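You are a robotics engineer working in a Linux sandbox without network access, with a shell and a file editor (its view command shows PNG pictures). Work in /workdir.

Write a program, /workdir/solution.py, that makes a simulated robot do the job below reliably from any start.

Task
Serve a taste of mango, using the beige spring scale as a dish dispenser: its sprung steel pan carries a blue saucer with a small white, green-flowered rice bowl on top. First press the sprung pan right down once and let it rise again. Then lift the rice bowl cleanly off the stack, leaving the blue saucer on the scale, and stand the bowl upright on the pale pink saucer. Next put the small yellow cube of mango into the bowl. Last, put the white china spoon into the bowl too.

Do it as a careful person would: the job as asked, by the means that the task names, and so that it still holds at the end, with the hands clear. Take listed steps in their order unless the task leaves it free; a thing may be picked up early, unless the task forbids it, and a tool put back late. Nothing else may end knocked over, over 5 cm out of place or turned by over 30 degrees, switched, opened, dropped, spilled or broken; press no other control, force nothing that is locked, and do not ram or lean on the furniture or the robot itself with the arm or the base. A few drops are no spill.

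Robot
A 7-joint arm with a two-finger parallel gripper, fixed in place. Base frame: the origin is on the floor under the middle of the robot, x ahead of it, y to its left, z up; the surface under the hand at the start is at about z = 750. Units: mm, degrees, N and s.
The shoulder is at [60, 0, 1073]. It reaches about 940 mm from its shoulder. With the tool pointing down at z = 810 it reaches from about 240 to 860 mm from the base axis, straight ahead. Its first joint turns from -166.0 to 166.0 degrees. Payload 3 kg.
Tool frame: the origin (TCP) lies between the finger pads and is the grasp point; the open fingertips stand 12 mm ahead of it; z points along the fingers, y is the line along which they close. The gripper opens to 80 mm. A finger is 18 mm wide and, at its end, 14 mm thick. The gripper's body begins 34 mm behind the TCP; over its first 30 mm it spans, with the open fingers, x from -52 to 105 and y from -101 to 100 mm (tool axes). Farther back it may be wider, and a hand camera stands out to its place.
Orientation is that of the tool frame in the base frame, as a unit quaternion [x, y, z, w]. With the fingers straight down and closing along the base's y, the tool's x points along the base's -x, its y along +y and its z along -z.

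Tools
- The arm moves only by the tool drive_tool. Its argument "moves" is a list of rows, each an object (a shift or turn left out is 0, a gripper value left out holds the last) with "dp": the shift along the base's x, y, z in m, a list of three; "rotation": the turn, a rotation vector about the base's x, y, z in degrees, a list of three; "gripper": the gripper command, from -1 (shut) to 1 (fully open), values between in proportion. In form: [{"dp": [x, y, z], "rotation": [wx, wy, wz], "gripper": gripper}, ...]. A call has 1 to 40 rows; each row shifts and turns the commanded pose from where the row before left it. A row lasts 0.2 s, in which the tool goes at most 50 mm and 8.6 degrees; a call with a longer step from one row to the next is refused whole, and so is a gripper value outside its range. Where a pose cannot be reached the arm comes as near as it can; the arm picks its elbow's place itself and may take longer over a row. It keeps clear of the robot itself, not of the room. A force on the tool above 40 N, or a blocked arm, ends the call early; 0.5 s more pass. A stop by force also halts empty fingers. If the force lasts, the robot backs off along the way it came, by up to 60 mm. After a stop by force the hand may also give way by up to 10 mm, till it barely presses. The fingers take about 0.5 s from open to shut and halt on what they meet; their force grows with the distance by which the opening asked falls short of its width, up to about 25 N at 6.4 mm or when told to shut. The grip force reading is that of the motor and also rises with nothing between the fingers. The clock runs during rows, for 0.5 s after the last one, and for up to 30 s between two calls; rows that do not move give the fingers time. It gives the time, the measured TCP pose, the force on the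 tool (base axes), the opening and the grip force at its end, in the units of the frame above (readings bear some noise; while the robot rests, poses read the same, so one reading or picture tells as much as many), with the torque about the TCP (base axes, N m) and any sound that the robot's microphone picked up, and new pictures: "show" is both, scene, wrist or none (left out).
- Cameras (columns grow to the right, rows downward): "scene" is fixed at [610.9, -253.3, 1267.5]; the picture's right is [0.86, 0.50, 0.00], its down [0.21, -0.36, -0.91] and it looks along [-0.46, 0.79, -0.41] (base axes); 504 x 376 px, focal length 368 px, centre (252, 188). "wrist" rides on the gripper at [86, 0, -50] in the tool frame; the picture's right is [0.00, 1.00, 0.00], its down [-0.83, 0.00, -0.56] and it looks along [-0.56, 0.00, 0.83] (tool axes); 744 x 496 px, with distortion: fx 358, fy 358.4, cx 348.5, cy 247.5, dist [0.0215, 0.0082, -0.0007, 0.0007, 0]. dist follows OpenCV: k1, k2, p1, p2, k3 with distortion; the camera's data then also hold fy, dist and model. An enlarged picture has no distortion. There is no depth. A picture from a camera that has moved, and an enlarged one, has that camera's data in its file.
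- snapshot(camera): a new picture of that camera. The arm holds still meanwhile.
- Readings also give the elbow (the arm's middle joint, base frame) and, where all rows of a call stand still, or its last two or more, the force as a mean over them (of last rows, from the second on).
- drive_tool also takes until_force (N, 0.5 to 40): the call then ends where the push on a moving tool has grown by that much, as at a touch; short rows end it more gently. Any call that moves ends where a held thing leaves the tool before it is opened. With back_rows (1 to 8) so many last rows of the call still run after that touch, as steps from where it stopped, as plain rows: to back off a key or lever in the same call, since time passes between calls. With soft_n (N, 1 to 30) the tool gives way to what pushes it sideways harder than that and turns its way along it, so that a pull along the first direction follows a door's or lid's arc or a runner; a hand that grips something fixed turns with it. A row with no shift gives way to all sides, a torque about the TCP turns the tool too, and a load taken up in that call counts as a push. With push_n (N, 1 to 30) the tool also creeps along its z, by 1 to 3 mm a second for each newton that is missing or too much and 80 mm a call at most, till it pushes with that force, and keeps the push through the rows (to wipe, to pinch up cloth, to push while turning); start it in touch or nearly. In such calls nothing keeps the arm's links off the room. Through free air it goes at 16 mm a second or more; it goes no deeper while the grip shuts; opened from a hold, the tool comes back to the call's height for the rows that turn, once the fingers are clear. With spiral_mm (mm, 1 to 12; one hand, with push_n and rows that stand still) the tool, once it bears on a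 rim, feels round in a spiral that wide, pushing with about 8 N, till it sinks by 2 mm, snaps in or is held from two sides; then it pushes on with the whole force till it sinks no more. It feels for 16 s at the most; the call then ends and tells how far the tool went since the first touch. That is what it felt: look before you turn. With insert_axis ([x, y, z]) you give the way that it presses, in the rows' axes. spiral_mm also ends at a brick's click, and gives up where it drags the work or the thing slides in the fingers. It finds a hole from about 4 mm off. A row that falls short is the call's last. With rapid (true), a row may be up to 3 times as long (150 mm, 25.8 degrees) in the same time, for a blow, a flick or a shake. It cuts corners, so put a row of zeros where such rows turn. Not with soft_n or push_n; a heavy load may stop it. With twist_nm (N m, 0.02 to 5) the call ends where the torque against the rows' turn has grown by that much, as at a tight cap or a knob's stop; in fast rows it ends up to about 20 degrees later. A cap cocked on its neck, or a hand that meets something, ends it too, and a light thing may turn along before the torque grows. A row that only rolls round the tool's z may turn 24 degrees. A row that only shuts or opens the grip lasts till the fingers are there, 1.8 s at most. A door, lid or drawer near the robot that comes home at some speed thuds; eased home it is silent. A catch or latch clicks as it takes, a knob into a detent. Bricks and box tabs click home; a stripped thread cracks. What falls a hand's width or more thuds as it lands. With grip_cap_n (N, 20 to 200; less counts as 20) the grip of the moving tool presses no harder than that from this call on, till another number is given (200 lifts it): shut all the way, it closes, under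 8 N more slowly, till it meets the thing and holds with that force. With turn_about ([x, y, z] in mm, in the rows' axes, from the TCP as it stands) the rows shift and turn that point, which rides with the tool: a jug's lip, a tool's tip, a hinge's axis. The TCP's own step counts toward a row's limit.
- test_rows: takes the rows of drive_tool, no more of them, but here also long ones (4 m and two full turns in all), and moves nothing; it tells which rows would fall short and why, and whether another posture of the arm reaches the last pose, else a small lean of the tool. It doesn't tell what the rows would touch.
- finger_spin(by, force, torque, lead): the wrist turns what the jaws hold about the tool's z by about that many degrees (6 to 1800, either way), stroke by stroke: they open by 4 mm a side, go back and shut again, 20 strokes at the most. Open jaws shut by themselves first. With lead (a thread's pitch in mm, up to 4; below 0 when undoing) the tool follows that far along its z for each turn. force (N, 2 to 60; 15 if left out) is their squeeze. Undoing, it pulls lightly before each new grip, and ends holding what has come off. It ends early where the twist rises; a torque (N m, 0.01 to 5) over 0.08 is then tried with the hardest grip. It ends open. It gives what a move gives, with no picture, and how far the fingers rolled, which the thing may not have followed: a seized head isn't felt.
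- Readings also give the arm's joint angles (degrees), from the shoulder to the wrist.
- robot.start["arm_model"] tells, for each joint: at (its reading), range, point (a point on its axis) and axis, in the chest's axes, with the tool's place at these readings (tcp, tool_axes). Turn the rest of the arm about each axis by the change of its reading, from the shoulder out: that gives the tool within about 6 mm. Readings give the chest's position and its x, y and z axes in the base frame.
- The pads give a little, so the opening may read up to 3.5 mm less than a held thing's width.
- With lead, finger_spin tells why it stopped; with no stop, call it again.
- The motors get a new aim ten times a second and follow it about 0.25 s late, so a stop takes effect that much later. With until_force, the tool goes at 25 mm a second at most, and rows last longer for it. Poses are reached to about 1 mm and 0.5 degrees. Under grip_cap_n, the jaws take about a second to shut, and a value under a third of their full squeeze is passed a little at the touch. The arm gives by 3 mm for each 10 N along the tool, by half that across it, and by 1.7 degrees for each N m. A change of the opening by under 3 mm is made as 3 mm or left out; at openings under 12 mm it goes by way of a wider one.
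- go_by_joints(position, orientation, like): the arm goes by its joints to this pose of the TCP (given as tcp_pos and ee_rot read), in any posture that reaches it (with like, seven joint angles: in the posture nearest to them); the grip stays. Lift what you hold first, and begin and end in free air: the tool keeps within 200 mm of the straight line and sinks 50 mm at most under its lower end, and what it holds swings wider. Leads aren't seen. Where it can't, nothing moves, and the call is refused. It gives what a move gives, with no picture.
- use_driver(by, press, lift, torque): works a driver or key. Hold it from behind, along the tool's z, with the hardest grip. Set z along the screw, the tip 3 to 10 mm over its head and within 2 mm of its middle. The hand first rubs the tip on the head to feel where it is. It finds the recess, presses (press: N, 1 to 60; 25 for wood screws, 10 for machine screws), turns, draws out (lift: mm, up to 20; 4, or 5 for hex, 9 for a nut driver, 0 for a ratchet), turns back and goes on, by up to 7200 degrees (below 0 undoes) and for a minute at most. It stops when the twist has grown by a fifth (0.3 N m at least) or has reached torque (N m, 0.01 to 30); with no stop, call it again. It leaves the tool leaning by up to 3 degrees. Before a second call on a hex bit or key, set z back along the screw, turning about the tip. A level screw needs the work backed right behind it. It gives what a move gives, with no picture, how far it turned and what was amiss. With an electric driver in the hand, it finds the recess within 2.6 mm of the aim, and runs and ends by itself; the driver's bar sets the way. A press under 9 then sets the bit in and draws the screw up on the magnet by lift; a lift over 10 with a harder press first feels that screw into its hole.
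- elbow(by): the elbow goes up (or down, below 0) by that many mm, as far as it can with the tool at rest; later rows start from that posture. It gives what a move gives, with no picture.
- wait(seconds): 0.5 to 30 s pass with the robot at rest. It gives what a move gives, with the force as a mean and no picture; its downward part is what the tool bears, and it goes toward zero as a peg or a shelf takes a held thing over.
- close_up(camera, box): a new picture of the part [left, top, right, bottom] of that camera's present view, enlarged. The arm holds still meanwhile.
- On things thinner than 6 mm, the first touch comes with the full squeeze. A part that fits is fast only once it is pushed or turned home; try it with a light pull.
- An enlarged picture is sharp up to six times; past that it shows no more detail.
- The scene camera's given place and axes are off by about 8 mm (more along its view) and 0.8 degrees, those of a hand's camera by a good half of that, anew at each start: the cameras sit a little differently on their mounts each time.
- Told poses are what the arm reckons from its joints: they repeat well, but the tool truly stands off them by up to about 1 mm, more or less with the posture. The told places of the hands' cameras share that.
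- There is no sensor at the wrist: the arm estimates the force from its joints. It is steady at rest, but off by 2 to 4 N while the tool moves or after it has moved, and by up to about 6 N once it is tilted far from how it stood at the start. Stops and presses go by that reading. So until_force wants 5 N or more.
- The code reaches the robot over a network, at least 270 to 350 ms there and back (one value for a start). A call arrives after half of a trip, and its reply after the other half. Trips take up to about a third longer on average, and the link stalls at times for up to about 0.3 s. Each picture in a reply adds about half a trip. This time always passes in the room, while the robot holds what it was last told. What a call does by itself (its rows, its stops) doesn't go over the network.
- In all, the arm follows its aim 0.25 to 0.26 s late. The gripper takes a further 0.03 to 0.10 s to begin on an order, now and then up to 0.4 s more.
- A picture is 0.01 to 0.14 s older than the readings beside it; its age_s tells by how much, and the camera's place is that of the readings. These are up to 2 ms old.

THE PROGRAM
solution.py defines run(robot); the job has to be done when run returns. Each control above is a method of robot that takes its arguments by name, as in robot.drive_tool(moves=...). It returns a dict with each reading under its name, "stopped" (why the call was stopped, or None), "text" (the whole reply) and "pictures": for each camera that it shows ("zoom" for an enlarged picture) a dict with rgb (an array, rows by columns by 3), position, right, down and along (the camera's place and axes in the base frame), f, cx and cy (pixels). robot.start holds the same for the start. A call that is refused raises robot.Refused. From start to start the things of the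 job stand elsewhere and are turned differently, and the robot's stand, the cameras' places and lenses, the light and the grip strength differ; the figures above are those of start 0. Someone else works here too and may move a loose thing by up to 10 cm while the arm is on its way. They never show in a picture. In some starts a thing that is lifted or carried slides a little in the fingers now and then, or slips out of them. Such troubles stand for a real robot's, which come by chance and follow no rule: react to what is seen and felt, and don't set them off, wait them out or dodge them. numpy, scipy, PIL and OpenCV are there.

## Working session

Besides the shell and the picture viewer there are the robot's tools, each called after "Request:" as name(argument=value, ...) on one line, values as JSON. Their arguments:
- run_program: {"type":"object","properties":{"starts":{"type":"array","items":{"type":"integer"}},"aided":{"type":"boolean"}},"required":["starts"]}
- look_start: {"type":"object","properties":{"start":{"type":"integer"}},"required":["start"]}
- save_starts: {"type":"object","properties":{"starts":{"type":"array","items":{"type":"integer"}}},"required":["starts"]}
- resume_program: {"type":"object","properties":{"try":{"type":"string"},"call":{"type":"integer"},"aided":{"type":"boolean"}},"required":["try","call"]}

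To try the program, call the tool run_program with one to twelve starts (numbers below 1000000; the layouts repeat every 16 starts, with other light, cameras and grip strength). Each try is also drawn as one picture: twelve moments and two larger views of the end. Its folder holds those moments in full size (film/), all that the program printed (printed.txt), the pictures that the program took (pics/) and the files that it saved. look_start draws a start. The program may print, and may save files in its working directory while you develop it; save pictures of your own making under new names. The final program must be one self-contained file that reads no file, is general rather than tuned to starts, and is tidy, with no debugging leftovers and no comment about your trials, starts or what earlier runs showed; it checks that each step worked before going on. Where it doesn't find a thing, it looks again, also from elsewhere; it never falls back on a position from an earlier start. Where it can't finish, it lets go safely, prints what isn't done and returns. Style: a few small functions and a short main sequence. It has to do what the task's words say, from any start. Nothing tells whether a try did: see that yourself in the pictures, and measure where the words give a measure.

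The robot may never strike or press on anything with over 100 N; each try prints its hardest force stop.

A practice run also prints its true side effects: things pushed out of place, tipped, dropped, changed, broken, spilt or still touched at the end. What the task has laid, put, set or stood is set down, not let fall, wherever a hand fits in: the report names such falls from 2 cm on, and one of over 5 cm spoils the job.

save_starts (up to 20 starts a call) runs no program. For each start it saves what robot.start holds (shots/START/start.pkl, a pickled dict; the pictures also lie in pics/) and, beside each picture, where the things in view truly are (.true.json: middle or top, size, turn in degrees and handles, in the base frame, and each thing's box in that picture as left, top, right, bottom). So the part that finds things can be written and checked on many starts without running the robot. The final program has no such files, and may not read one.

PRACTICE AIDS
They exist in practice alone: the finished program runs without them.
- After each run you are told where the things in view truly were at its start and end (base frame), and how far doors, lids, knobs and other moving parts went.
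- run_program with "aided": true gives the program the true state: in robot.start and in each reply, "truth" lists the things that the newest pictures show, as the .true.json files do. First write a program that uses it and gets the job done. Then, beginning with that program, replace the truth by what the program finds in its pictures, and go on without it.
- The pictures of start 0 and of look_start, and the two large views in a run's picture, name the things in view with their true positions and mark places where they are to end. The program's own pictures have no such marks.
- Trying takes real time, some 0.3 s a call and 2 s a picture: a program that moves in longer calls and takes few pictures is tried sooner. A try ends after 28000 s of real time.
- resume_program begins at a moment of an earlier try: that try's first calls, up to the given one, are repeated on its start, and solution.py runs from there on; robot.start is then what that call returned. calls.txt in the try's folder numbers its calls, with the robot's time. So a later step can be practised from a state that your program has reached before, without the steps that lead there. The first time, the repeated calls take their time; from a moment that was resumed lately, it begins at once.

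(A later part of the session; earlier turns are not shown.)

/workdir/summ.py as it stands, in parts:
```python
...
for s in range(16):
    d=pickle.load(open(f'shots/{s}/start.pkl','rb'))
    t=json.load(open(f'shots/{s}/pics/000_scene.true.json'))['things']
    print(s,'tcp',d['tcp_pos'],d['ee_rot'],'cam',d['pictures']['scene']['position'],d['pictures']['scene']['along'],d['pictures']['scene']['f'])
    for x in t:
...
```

View /workdir/v/a.png

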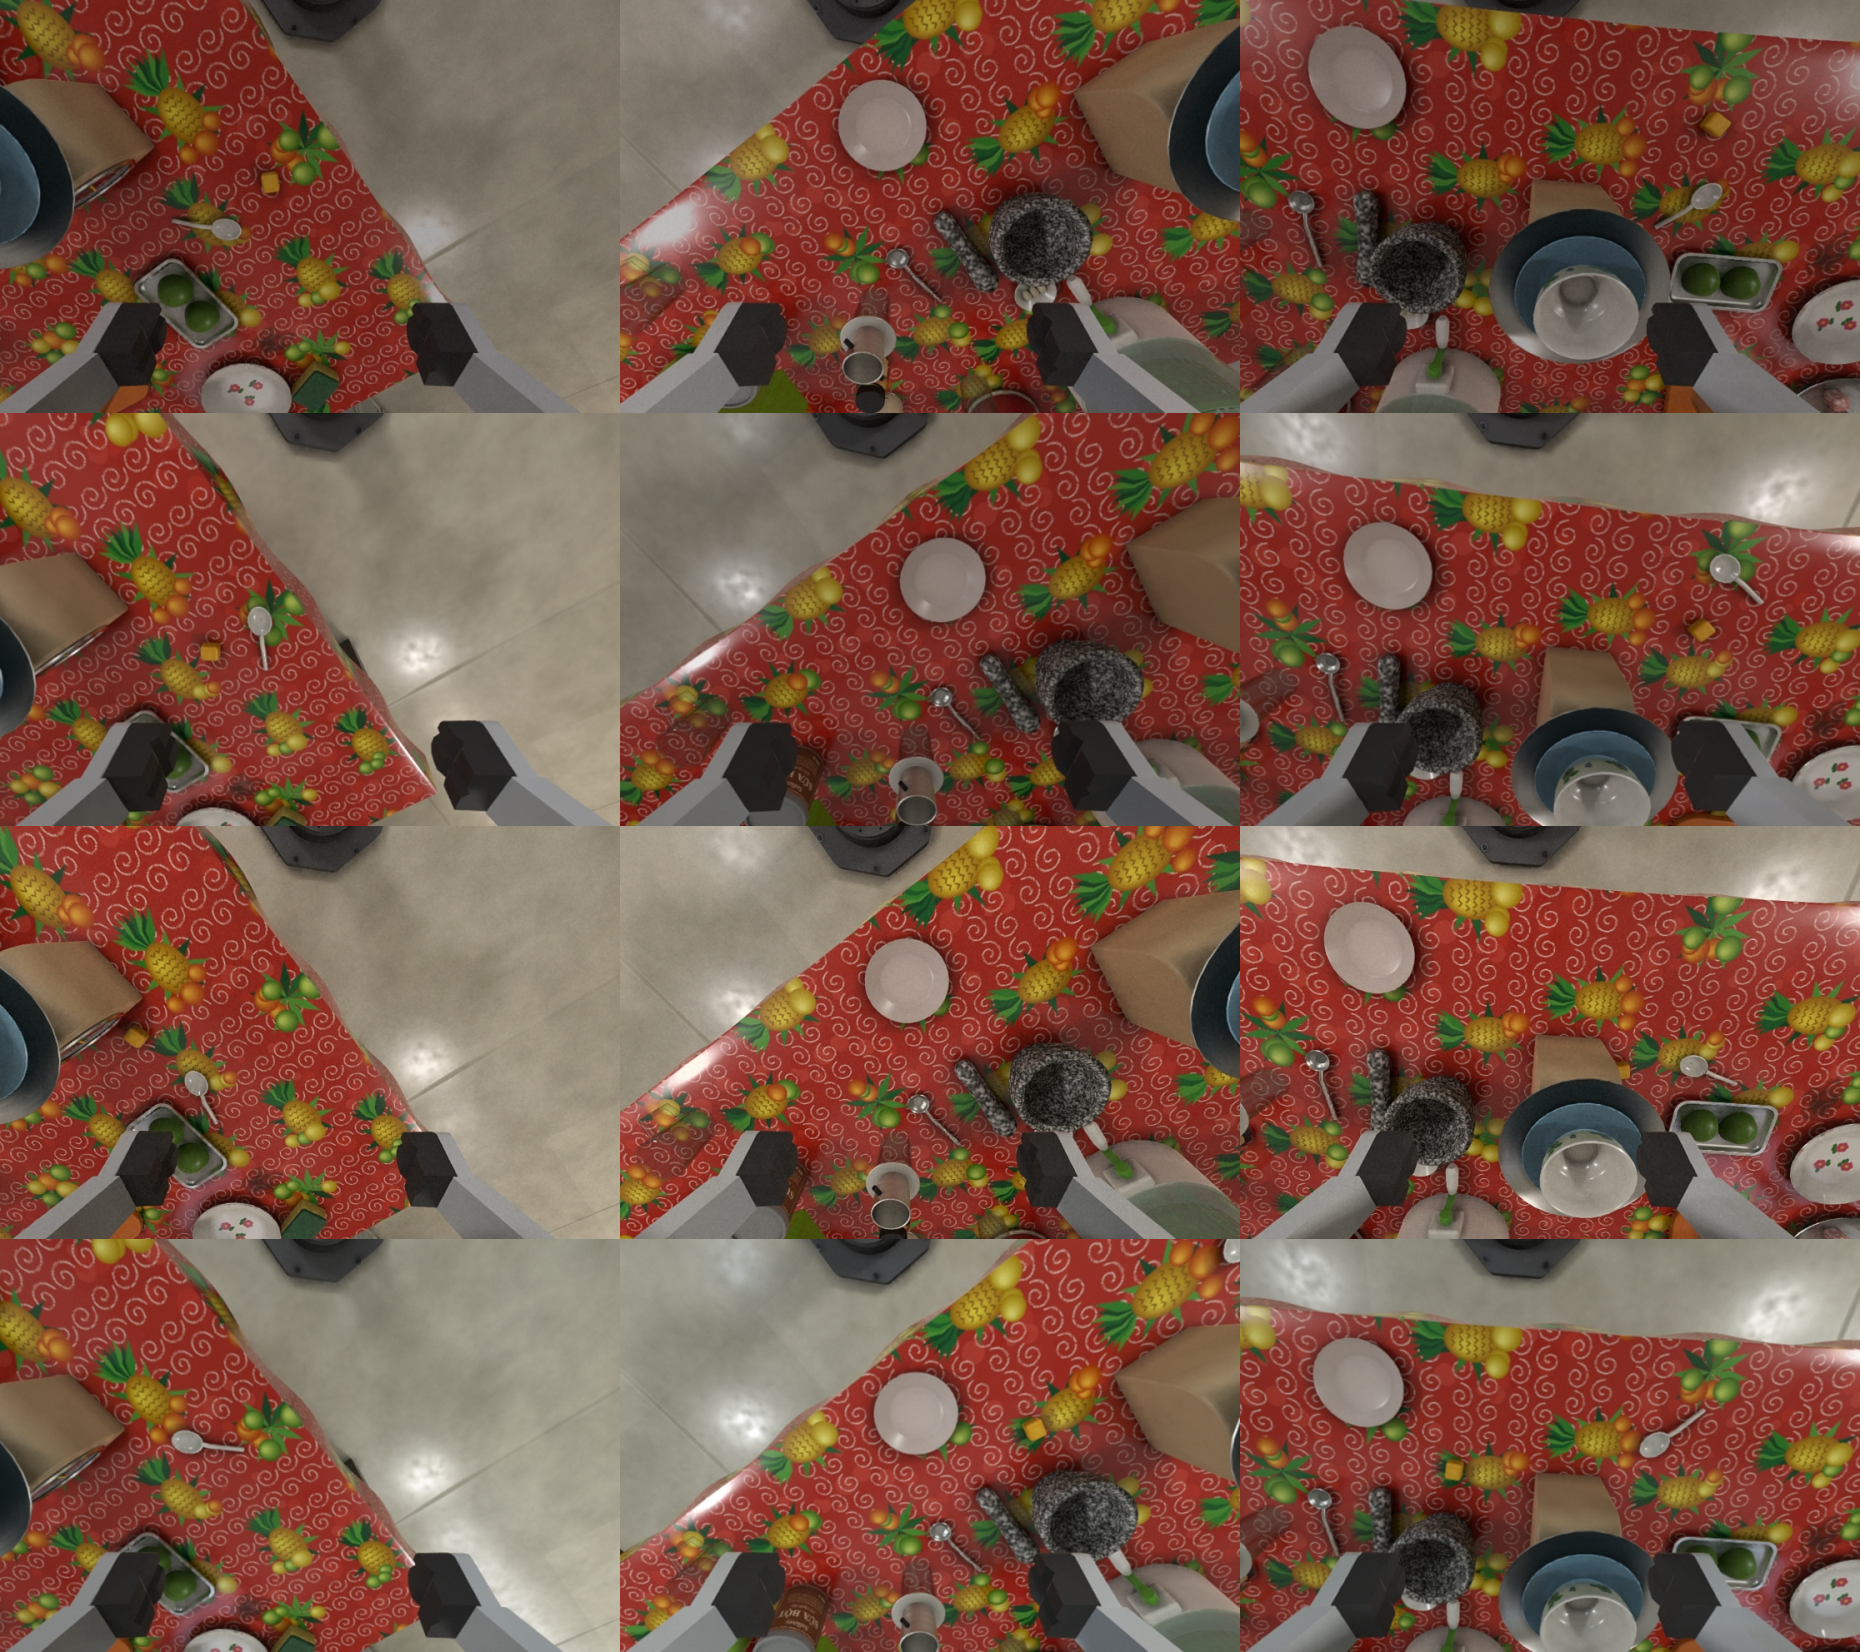

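```bash
cd /workdir; mkdir -p src; cat > src/a_head.py <<'E'
"""Serve a taste of mango: press the scale's pan, stand the rice bowl on the pink
saucer, then put the mango and the china spoon into it.

Lengths are in mm and angles in degrees. A pose is [x, y, z, yaw, pitch, roll]. A
thing's pose is that of its foot; the hand's is that of the TCP, with the fingers
down and the wrist camera facing along the yaw when pitch and roll are zero.
"""
from collections import namedtuple
from itertools import combinations, product

import cv2
import numpy as np
from scipy import ndimage
from scipy.optimize import least_squares
from scipy.spatial.transform import Rotation

TABLE = 750.0
SHOULDER = np.array([60.0, 0.0, 1073.0])
UP = np.array([0.0, 0.0, 1.0])
FINGERS_DOWN = Rotation.from_quat([0, 1, 0, 0])

PAN_RADIUS, PAN_HEIGHT, PAN_TRAVEL = 105.0, 212.0, 20.0
BOWL_RADIUS, BOWL_HEIGHT, BOWL_FLOOR = 54.0, 56.0, 4.0
ON_SCALE, ON_SAUCER = TABLE + 201.0, TABLE + 4.0
MANGO_SIZE = (32.0, 28.0, 24.0)


class Unfinished(Exception):
    """A step of the job could not be done."""


# ---------------------------------------------------------------- geometry

def unit(angle):
    angle = np.radians(angle)
    return np.stack([np.cos(angle), np.sin(angle), np.zeros_like(angle)], -1)


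def bearing(vector):
    return np.degrees(np.arctan2(vector[..., 1], vector[..., 0]))


def apart(a, b):
    """Horizontal distance."""
    return np.hypot(a[..., 0] - b[..., 0], a[..., 1] - b[..., 1])


def wrap(angle):
    return (angle + 180) % 360 - 180


def pose_at(point, yaw=0.0, pitch=0.0, roll=0.0):
    return np.array([*point[:3], yaw, pitch, roll], float)


def turn_of(poses):
    return Rotation.from_euler("ZYX", poses[..., 3:], degrees=True)


def to_base(poses, points):
    """Points given in a pose's own axes, for one pose or many, in the base frame."""
    return points @ np.swapaxes(turn_of(poses).as_matrix(), -1, -2) + poses[..., None, :3]


def oval(half_length, half_width, height, count):
    return unit(np.arange(count) * 360 / count) * [half_length, half_width, 0] + height * UP


def grid(centre, reach, step):
    """A square grid of points, level with its centre."""
    ticks = np.arange(-reach, reach + step / 2, step)
    x, y = np.meshgrid(ticks, ticks, indexing="ij")
    return np.stack([x, y, np.zeros_like(x)], -1) + centre[:3]


E
cat > src/b_vision.py <<'E'
# ---------------------------------------------------------------- pictures

def ramp(value, zero, one):
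    return np.clip((value - zero) / (one - zero), 0, 1)


class View:
    """A picture without distortion, with its camera and its colour maps."""

    def __init__(self, picture, mount=np.zeros(6)):
        self.picture, self.f = picture, picture["f"]
        self.middle = np.array([picture["cx"], picture["cy"]])
        rgb = picture["rgb"]
        if "dist" in picture:
            lens, ideal = (np.array([[self.f, 0, picture["cx"]], [0, fy, picture["cy"]], [0, 0, 1]])
                           for fy in (picture["fy"], self.f))
            rgb = cv2.undistort(rgb, lens, np.array(picture["dist"]), None, ideal)
        self.rgb, self.edge_maps = rgb.astype(np.float32), {}
        self.remount(mount)
        hue, saturation, value = cv2.split(cv2.cvtColor(cv2.GaussianBlur(self.rgb, (0, 0), 0.7), cv2.COLOR_RGB2HSV))
        self.light = np.percentile(value, 70)
        self.colours = {
            "white": ramp(saturation, 0.42, 0.27) * ramp(value / self.light, 0.45, 0.75),
            "yellow": ramp(abs(hue - 40), 13, 7) * ramp(saturation, 0.45, 0.65),
            "blue": ramp(abs(hue - 203), 35, 20) * ramp(saturation, 0.12, 0.25),
            "cloth": ramp(saturation, 0.5, 0.6) * ramp(value / self.light, 0.1, 0.25),
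        }

    def remount(self, mount):
        """Correct the camera's told place by a shift and a turn in its own axes."""
        axes = np.array([self.picture[key] for key in ("right", "down", "along")])
        self.position = self.picture["position"] + mount[:3] @ axes
        self.axes = Rotation.from_rotvec(mount[3:], degrees=True).as_matrix() @ axes

    def pixels(self, points):
        local = (points - self.position) @ self.axes.T
        return self.middle + self.f * local[..., :2] / np.maximum(local[..., 2:], 1)

    def on_table(self, pixels):
        rays = np.c_[(pixels - self.middle) / self.f, np.ones(len(pixels))] @ self.axes
        return self.position + rays * (TABLE - self.position[2]) / rays[:, 2:]

    def sees(self, points):
        return ((self.pixels(points) > 3) & (self.pixels(points) < np.array(self.rgb.shape[1::-1]) - 4)).all(-1)

    def read(self, image, points):
        """The image's values at a two-dimensional array of points."""
        return cv2.remap(image, self.pixels(points).astype(np.float32), None, cv2.INTER_LINEAR)

    def edges(self, blur):
        """Edge strength against the local contrast, as a vector at twice the edge's angle."""
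        if blur not in self.edge_maps:
            smooth = cv2.GaussianBlur(self.rgb / self.light, (0, 0), blur)
            down, across = np.gradient(smooth * blur, axis=(0, 1))
            xx, yy, xy = (across ** 2).sum(2), (down ** 2).sum(2), (across * down).sum(2)
            contrast = (xx + yy) / 2 + cv2.GaussianBlur(xx + yy, (0, 0), 2.5 * blur) + 0.02 ** 2
            self.edge_maps[blur] = np.dstack([yy - xx, -2 * xy]) / contrast[..., None]
        return self.edge_maps[blur]


def calibrate(views, area):
    """The wrist camera's mounting error, from making the views agree on the cloth."""
    pairs = []
    for a, b in combinations(views, 2):
        first, second = (view.read(view.rgb[..., 1], area).astype(np.uint8) for view in (a, b))
        cloth = [cv2.blur(view.read(view.colours["cloth"], area), (15, 15)) > 0.6 for view in (a, b)]
        start = cv2.goodFeaturesToTrack(first, 400, 0.02, 8, mask=(cloth[0] & cloth[1]).astype(np.uint8))
        if start is None:
            continue
        end, good, _ = cv2.calcOpticalFlowPyrLK(first, second, start, None, winSize=(25, 25), maxLevel=2)
        step = area[1, 1, 0] - area[0, 0, 0]
        spots = [area[0, 0] + step * np.pad(p[good[:, 0] > 0, 0, ::-1], ((0, 0), (0, 1))) for p in (start, end)]
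        pairs.append((a, b, a.pixels(spots[0]), b.pixels(spots[1])))

    def misfit(mount):
        for view in views:
            view.remount(mount)
        gaps = [(a.on_table(p) - b.on_table(q))[:, :2].ravel() for a, b, p, q in pairs]
        return np.concatenate(gaps + [mount / [8, 8, 8, 0.8, 0.8, 0.8]])

    mount = np.zeros(6)
    for tolerance in (3, 0.6):
        mount = least_squares(misfit, mount, loss="cauchy", f_scale=tolerance).x
    misfit(mount)
    return mount


# ---------------------------------------------------------------- finding things

# outline, tangents: its edges; sides: how far they drop on the camera's side;
# core, body: points that show its colour; yaws: the turns to try; least: the lowest match.
Shape = namedtuple("Shape", "outline tangents sides colour core body yaws least")


def shape(lines, colour, core, body=None, yaws=(0,), sides=0.0, least=0.3):
    outline = np.vstack(lines)
    tangents = np.vstack([np.gradient(line, axis=0) for line in lines])
    tangents /= np.linalg.norm(tangents, axis=1, keepdims=True)
    return Shape(outline, tangents, sides, colour, core, core if body is None else body, np.array(yaws), least)


def cube_shape(length, width, height):
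    corners = np.array([[1, 1, 0], [-1, 1, 0], [-1, -1, 0], [1, -1, 0]]) * [length / 2 - 0.4, width / 2 - 0.4, 0]
    top = (height - 2) * UP
    lines = [np.linspace(a, b, 12)[2:-2] + top for a, b in zip(corners, np.roll(corners, -1, 0))]
    body = np.vstack([oval(9, 9, height, 8), corners * 0.7 + top, top])
    return shape(lines, "yellow", oval(7, 7, height, 6), body, range(0, 180, 10), sides=height - 4)


def spoon_shape():
    """The origin lies under the middle of the head, and the handle runs along -x."""
    handle = np.linspace([-40, 0, 11.5], [-96, 0, 4], 12)
    lines = [oval(26.5, 20.7, 11, 32), handle + [0, 3.8, 0], handle - [0, 3.8, 0]]
    return shape(lines, "white", oval(12, 12, 9, 6), np.vstack([oval(19, 14, 9, 10), handle]), range(0, 360, 4))


STACK = shape([oval(PAN_RADIUS, PAN_RADIUS, PAN_HEIGHT, 48), oval(75, 75, 217, 48)], "blue", oval(67, 67, 215, 24), least=0.15)
BOWL = shape([oval(BOWL_RADIUS, BOWL_RADIUS, BOWL_HEIGHT - 1, 64)], "white", oval(44, 44, BOWL_HEIGHT, 16))
SAUCER = shape([oval(69.6, 69.6, 21, 72)], "white", oval(62, 62, 20, 24))
MANGO = cube_shape(*MANGO_SIZE)
SPOON = spoon_shape()


def match(view, thing, poses, detail):
    """How well the thing shows at each pose, by its edges at this detail and by its colour."""
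    points = to_base(poses, thing.outline)
    tangents = to_base(poses, thing.outline + thing.tangents) - points
    facing = (np.cross(tangents, UP) * (view.position - points)).sum(-1) > 0
    points = points - thing.sides * facing[..., None] * UP
    u, v = np.moveaxis(view.pixels(points + tangents) - view.pixels(points), -1, 0)
    size = view.f / np.median(np.linalg.norm(poses[:, :3] - view.position, axis=1))
    edges = view.read(view.edges(max(1, round(detail * size))), points)
    along = (edges[..., 0] * (u * u - v * v) + edges[..., 1] * 2 * u * v) / (u * u + v * v + 1e-9)
    return along.mean(1) * view.read(view.colours[thing.colour], to_base(poses, thing.body)).mean(1)


def refine(view, thing, pose, spread):
    """The best pose near this one, and its match; spread tells how free each part of it is."""
    random = np.random.default_rng(0)
    for narrowing in 0.78 ** np.arange(14):
        poses = np.vstack([pose, pose + random.normal(size=(120, 6)) * spread * narrowing])
        scores = match(view, thing, poses, 1.5 if narrowing > 0.4 else 0.5)
        pose = poses[scores.argmax()]
    return pose, scores.max()


def search(view, thing, centre, reach):
    """Places for the thing, level with the centre and within reach of it, as (pose, match)."""
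    spots = grid(centre, reach, 3).reshape(-1, 3)
    spots = spots[view.sees(spots + thing.core.mean(0))]
    tint = [view.read(view.colours[thing.colour], part[:, None] + thing.core).mean(1)
            for part in np.array_split(spots, 16) if len(part)]
    spots = spots[np.concatenate(tint) > 0.4] if tint else spots
    poses = np.zeros((len(spots), len(thing.yaws), 6))
    poses[..., :3], poses[..., 3] = spots[:, None], thing.yaws
    poses = poses.reshape(-1, 6)
    scores = np.concatenate([[]] + [match(view, thing, poses[i:i + 4000], 1.5) for i in range(0, len(poses), 4000)])
    found = []
    while len(found) < 4 and len(scores) and scores.max() > thing.least / 2:
        pose = poses[scores.argmax()]
        found.append(refine(view, thing, pose, [2, 2, 0, 3 * (len(thing.yaws) > 1), 0, 0]))
        scores[apart(poses, pose) < 20] = 0
    return sorted(found, key=lambda item: -item[1])


E
cat > tv.py <<'E'
import pickle,json,time,sys,glob
exec(open('src/a_head.py').read()+open('src/b_vision.py').read())
np.set_printoptions(precision=1,suppress=True,linewidth=200)
def truth(s):
    T=json.load(open(f'shots/{s%16}/pics/000_scene.true.json'))['things']; g=lambda n:min([t for t in T if n in t['name']],key=lambda t:t['centre'][2])
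    f=lambda t:pose_at([*t['centre'][:2],TABLE],t['yaw'])
    sp=f(g('china')); sp[:3]+=36*unit(sp[3])
    return dict(stack=f(g('bowl')),saucer=f(g('saucer')),mango=f(g('mango')),spoon=sp)
def rep(views,th,c,reach,t):
    out=[]
    for v in views:
        F=search(v,th,c,reach); ok=[f for f in F if apart(f[0],t)<(12 if len(views)>1 else 60)]; bad=[f for f in F if apart(f[0],t)>=(12 if len(views)>1 else 60)]
        out.append((f'{ok[0][1]:.2f} ({ok[0][0][0]-t[0]:4.1f},{ok[0][0][1]-t[1]:4.1f})' if ok else ' '*16)+(f' x{bad[0][1]:.2f}' if bad else '      '))
    return ' | '.join(out)
if __name__=='__main__':
  for s in map(int,sys.argv[1:]):
    st,L=pickle.load(open(f'data/survey_{s}.pkl','rb')); T=truth(s)
    views=[View(l[3]) for l in L]; c=.75*T['stack']; c[2]=TABLE
    t0=time.time(); m=calibrate(views,grid(c,520,1.5)); print(s,'mount',m,round(time.time()-t0,1))
    t0=time.time(); print('  scene',rep([View(st['pictures']['scene'])],STACK,np.array([0,0,TABLE]),950,T['stack']),round(time.time()-t0,1))
    for n,th in (('stack',STACK),('saucer',SAUCER),('mango',MANGO),('spoon',SPOON)):
        t0=time.time(); print(f'  {n:6}',rep(views,th,c,520,T[n]),round(time.time()-t0,1))
E
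timeout 500 python3 tv.py 4 23 28 30
```

```text
4 mount [ 1.   3.5  1.5 -0.2 -0.2 -0.1] 0.6
  scene                        0.5
  stack                         |                        | 0.34 ( 2.3, 1.6) x0.11 0.4
  saucer                  x0.22 | 1.07 ( 3.0,-1.1) x0.28 | 1.01 ( 2.9,-0.8) x0.34 1.4
  mango  0.92 ( 1.0, 1.7) x0.46 |                  x0.50 | 0.88 ( 0.8, 2.0) x0.50 4.1
  spoon  0.95 ( 1.8, 2.0) x0.36 |                  x0.49 | 0.91 ( 1.3, 2.1) x0.55 67.1
23 mount [-0.3  1.8  9.1  0.1  0.2 -0.1] 0.5
  scene 0.20 ( 1.4,13.0)       0.5
  stack                         |                        | 0.36 (-5.5, 3.3) x0.10 0.3
  saucer                  x0.36 | 1.08 (-2.4, 3.7) x0.16 | 1.08 (-3.1, 4.0) x0.35 2.2
  mango  0.60 (-4.8,-1.5) x0.48 |                  x0.44 | 0.81 (-5.6, 1.5) x0.50 4.0
  spoon  0.97 (-5.4, 1.5) x0.45 |                  x0.53 | 0.99 (-6.2, 1.7) x0.58 87.5
28 mount [-0.3 -1.9 -5.5 -0.4  0.1 -0.2] 0.4
  scene 0.28 ( 3.3,13.5)       0.5
  stack                         |                        | 0.35 ( 1.8,-1.4) x0.09 0.4
  saucer                  x0.30 | 1.10 (-1.7,-1.8) x0.27 | 1.09 (-1.8,-1.5) x0.27 2.2
  mango  0.73 ( 1.6,-1.8) x0.54 |                  x0.48 |                  x0.50 4.3
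  spoon  0.98 ( 2.4, 0.3) x0.39 |                  x0.48 | 0.98 ( 1.8, 0.0) x0.51 87.8
30 mount [ 2.  -2.4  6.3 -0.1 -0.3  0.4] 0.3
  scene 0.16 (-3.9,-46.0)       0.5
  stack                         |                        | 0.32 (-1.5,-0.3) x0.09 0.5
  saucer                  x0.32 | 1.07 (-0.2,-0.0) x0.28 | 1.05 (-0.5, 0.3) x0.35 2.2
  mango                   x0.52 | 0.87 (-0.8,-0.2) x0.45 | 0.87 (-0.5, 0.2) x0.50 3.0
  spoon  0.96 (-1.1,-1.7) x0.45 |                  x0.61 | 0.96 (-1.5,-1.5) x0.56 95.1
```

```bash
cd /workdir; python3 - <<'E'
s=open('src/b_vision.py').read()
a=s.index("    spots = grid(centre, reach, 3)"); b=s.index("    poses = np.zeros((len(spots)")
s=s[:a]+'''    spots = grid(centre, reach, 3)
    tint = view.read(view.colours[thing.colour], spots + thing.core.mean(0) * UP)
    inside, around = (cv2.blur(tint, (size, size)) for size in (5, 21))
    merit = np.mean([view.read(view.colours[thing.colour], spots + point) for point in thing.core], 0)
    merit = np.where(merit > 0.25, merit - around / 2, 0).ravel()
    best = np.argsort(-merit)[:40000 // len(thing.yaws)]
    spots = spots.reshape(-1, 3)[best[merit[best] > 0]]
'''.replace("    inside, around = (cv2.blur(tint, (size, size)) for size in (5, 21))\n","    around = cv2.blur(tint, (25, 25))\n")+s[b:]
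s=s.replace("np.linspace(a, b, 12)[2:-2]","np.linspace(a, b, 14)[1:-1]")
open('src/b_vision.py','w').write(s)
E
cat > tv2.py <<'E'
from tv import *
tiles=[]
for s in (4,13,16,17,18,21,22,23,25,28,30,31):
    st,L=pickle.load(open(f'data/survey_{s}.pkl','rb')); T=truth(s)
    views=[View(l[3]) for l in L]; c=.75*T['stack']; c[2]=TABLE; calibrate(views,grid(c,520,1.5))
    F=[(f,v) for v in views for f in search(v,MANGO,c,520)]; F.sort(key=lambda x:-x[0][1])
    row=[];txt=''
    for (p,sc),v in F[:6]:
        im=v.read(v.rgb,grid(p+[0,0,24,0,0,0],36,.6)).clip(0,255).astype(np.uint8)
        px=v.read(v.rgb,to_base(p[None],MANGO.body)); hsv=cv2.cvtColor(px,cv2.COLOR_RGB2HSV)[0]
        ok=apart(p,T['mango'])<12
        txt+=f" {'*' if ok else ' '}{sc:.2f} h{hsv[:,0].mean():.0f}±{hsv[:,0].std():.1f} s{hsv[:,1].mean():.2f} v{hsv[:,2].mean()/v.light:.2f}±{hsv[:,2].std()/hsv[:,2].mean():.2f}"
        row.append(im[...,::-1])
    print(s,txt); tiles.append(np.hstack(row))
cv2.imwrite('v/a.png',np.hstack([np.vstack(tiles[:6]),np.vstack(tiles[6:])]))
for s in range(16):
    st=pickle.load(open(f'shots/{s}/start.pkl','rb')); print(s,rep([View(st['pictures']['scene'])],STACK._replace(least=.02),np.array([0,0,TABLE]),950,truth(s)['stack']),end=';')
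E
timeout 550 python3 tv2.py
```

```text
4  *0.83 h39±0.7 s0.82 v1.20±0.01 *0.79 h38±0.8 s0.74 v1.25±0.02  0.47 h45±2.0 s0.76 v1.14±0.10  0.46 h41±3.3 s0.78 v0.98±0.10  0.46 h42±2.0 s0.82 v1.03±0.08  0.44 h46±3.8 s0.76 v1.11±0.07
13  *0.93 h40±0.7 s0.79 v1.27±0.01 *0.81 h40±0.9 s0.77 v1.29±0.01  0.46 h43±3.5 s0.77 v0.93±0.11  0.45 h43±2.1 s0.81 v0.99±0.09  0.42 h45±4.0 s0.73 v1.08±0.10  0.41 h46±2.8 s0.76 v1.00±0.06
16  *0.77 h41±0.6 s0.79 v1.23±0.01 *0.67 h41±0.8 s0.81 v1.18±0.01 *0.55 h40±1.1 s0.77 v1.20±0.09  0.45 h43±2.3 s0.81 v0.97±0.10  0.43 h41±3.1 s0.76 v1.03±0.17  0.40 h43±2.8 s0.80 v0.70±0.26
17  *0.78 h41±0.7 s0.80 v1.22±0.01 *0.77 h41±0.7 s0.80 v1.22±0.01 *0.75 h41±0.8 s0.79 v1.22±0.02  0.45 h44±2.5 s0.79 v1.00±0.11  0.44 h44±2.2 s0.80 v1.03±0.08  0.41 h43±3.8 s0.73 v0.97±0.11
18  *0.78 h41±0.8 s0.77 v1.16±0.04 *0.75 h41±0.7 s0.74 v1.16±0.06 *0.59 h40±1.7 s0.76 v1.07±0.15  0.42 h43±3.3 s0.66 v0.88±0.06  0.41 h44±3.7 s0.73 v0.97±0.09  0.41 h45±2.8 s0.71 v1.00±0.11
21  *0.57 h41±1.8 s0.75 v1.07±0.06  0.54 h42±4.3 s0.86 v0.79±0.08  0.44 h44±2.2 s0.77 v0.88±0.10  0.44 h45±2.1 s0.75 v0.98±0.07  0.42 h44±2.4 s0.76 v0.68±0.23 *0.40 h42±1.1 s0.75 v1.12±0.06
22  *0.71 h44±0.8 s0.80 v1.16±0.03 *0.61 h43±1.0 s0.76 v1.21±0.03 *0.56 h43±0.8 s0.76 v1.18±0.02  0.40 h46±2.4 s0.77 v0.97±0.11  0.35 h46±3.4 s0.76 v0.89±0.11  0.35 h39±6.8 s0.79 v1.13±0.12
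23  *0.69 h37±1.0 s0.78 v1.19±0.02 *0.68 h38±1.0 s0.79 v1.14±0.01  0.47 h46±1.8 s0.75 v1.03±0.07  0.45 h43±4.5 s0.73 v0.98±0.10  0.40 h47±1.6 s0.75 v1.16±0.07  0.40 h43±4.4 s0.73 v1.08±0.09
25  *0.85 h38±0.8 s0.80 v1.26±0.01 *0.85 h38±0.8 s0.80 v1.21±0.01  0.50 h47±2.9 s0.70 v1.12±0.07  0.49 h41±3.2 s0.79 v0.90±0.11 *0.48 h38±1.4 s0.79 v1.19±0.24  0.47 h46±4.4 s0.74 v1.06±0.13
28  *0.66 h37±1.2 s0.80 v0.97±0.09  0.49 h41±3.1 s0.77 v0.93±0.11  0.44 h41±2.3 s0.81 v1.01±0.11  0.44 h47±4.3 s0.62 v0.76±0.11  0.43 h42±2.3 s0.81 v1.05±0.07  0.42 h46±4.0 s0.74 v1.05±0.06
30  *0.80 h41±0.6 s0.79 v1.20±0.02 *0.80 h41±0.6 s0.79 v1.25±0.01  0.46 h44±3.3 s0.77 v0.89±0.11  0.45 h44±2.2 s0.79 v0.99±0.10  0.42 h44±2.2 s0.80 v1.03±0.07  0.40 h42±3.7 s0.72 v0.89±0.12
31  *0.83 h40±0.7 s0.78 v1.22±0.02 *0.76 h40±0.7 s0.78 v1.24±0.02 *0.69 h40±1.0 s0.77 v1.21±0.02  0.47 h43±3.7 s0.73 v0.89±0.11  0.46 h44±3.5 s0.69 v0.96±0.10  0.44 h42±2.4 s0.74 v1.01±0.09
0 0.31 ( 3.1,-3.6)      ;1 0.19 (-17.9,47.7) x0.08;2 0.09 ( 9.0,-5.8) x0.07;3 0.25 (24.7, 4.7)      ;4 0.11 (10.5,-3.8)      ;5                  x0.16;6 0.14 (-27.7, 5.5)      ;7 0.31 (-15.7, 0.9)      ;8 0.26 (31.9,-12.3)      ;9 0.22 (25.7, 5.6)      ;10                       ;11 0.17 ( 0.6, 6.0)      ;12 0.09 (-19.5,-1.7)      ;13                  x0.10;14 0.22 (16.4,-5.4)      ;15                  x0.26;
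```

View /workdir/v/a.png

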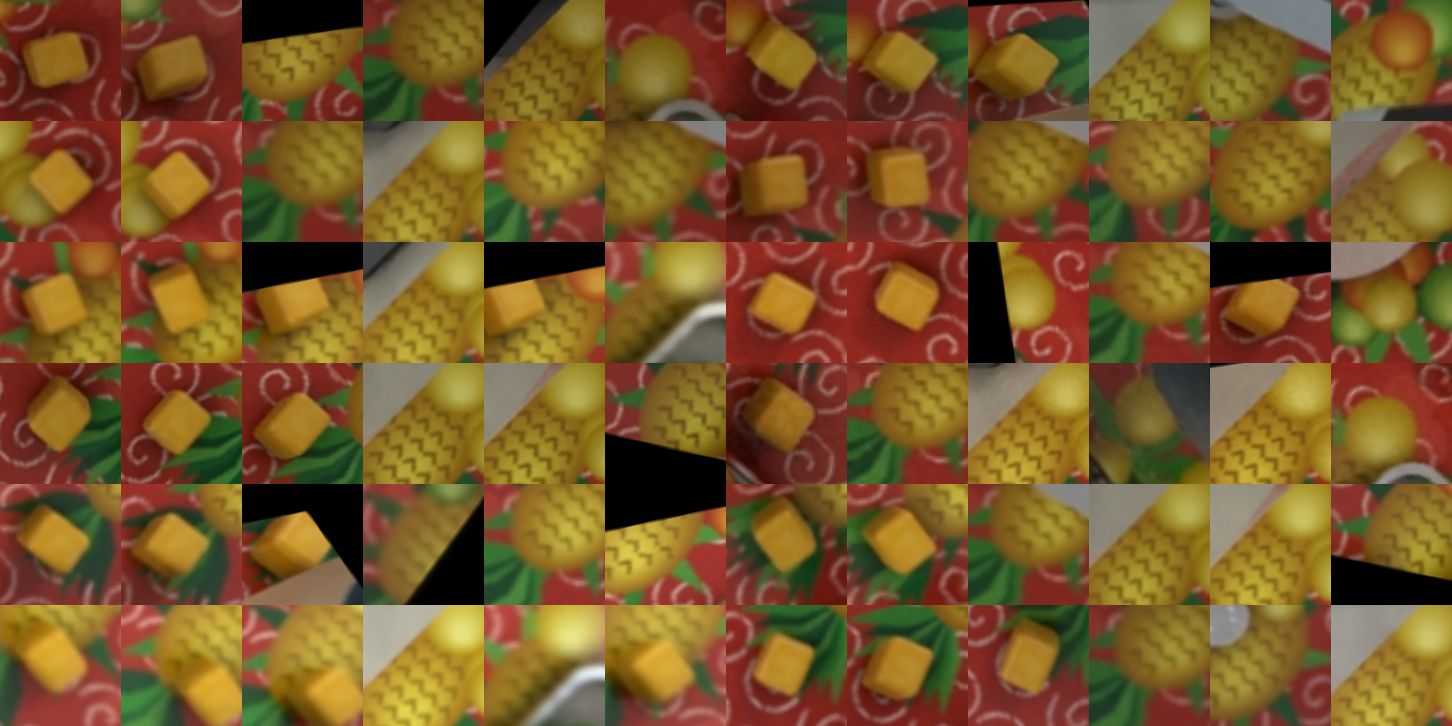

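```bash
cd /workdir; cat > meas2.py <<'E'
from tv import *
L={l[0]:l for l in pickle.load(open('runs/003_start7/log.pkl','rb'))}
def box(lo,hi): return np.array(list(product(*zip(lo,hi))),float)
E=[(i,j) for i in range(8) for j in range(i) if bin(i^j).count('1')==1]
def draw(im,v,P,col,k,off):
    uv=((v.pixels(P)+.5)*k+off).astype(int)
    for i,j in E: cv2.line(im,tuple(uv[i]),tuple(uv[j]),col,1)
out=[]
camR=np.array([[0,1,0],[-.8261,0,-.5636],[-.5636,0,.8261]])
for n in ('hand','held_s','m_in_s','s_in_s'):
    _,pos,q,pic,_=L[n]; v=View(pic); R=Rotation.from_quat(q); k=1.8
    im=cv2.resize(pic['rgb'][...,::-1],None,fx=k,fy=k,interpolation=cv2.INTER_CUBIC)
    off=np.zeros(2)
    for b,col in ((box([-9,-14,-10],[9,14,12]),(0,255,0)),(box([-25,-101,-100],[25,101,-34]),(255,0,0)),(box([-52,-30,-92],[-34,30,-55]),(0,255,255)),(box([-14,-14,-28],[14,14,0])@camR+[86,0,-50],(255,255,0))):
        draw(im,v,R.apply(b)+pos,col,k,off)
    out.append(im)
cv2.imwrite('v/a.png',np.vstack([np.hstack(out[:2]),np.hstack(out[2:])]))
E
python3 meas2.py
```

```text
(no output)
```

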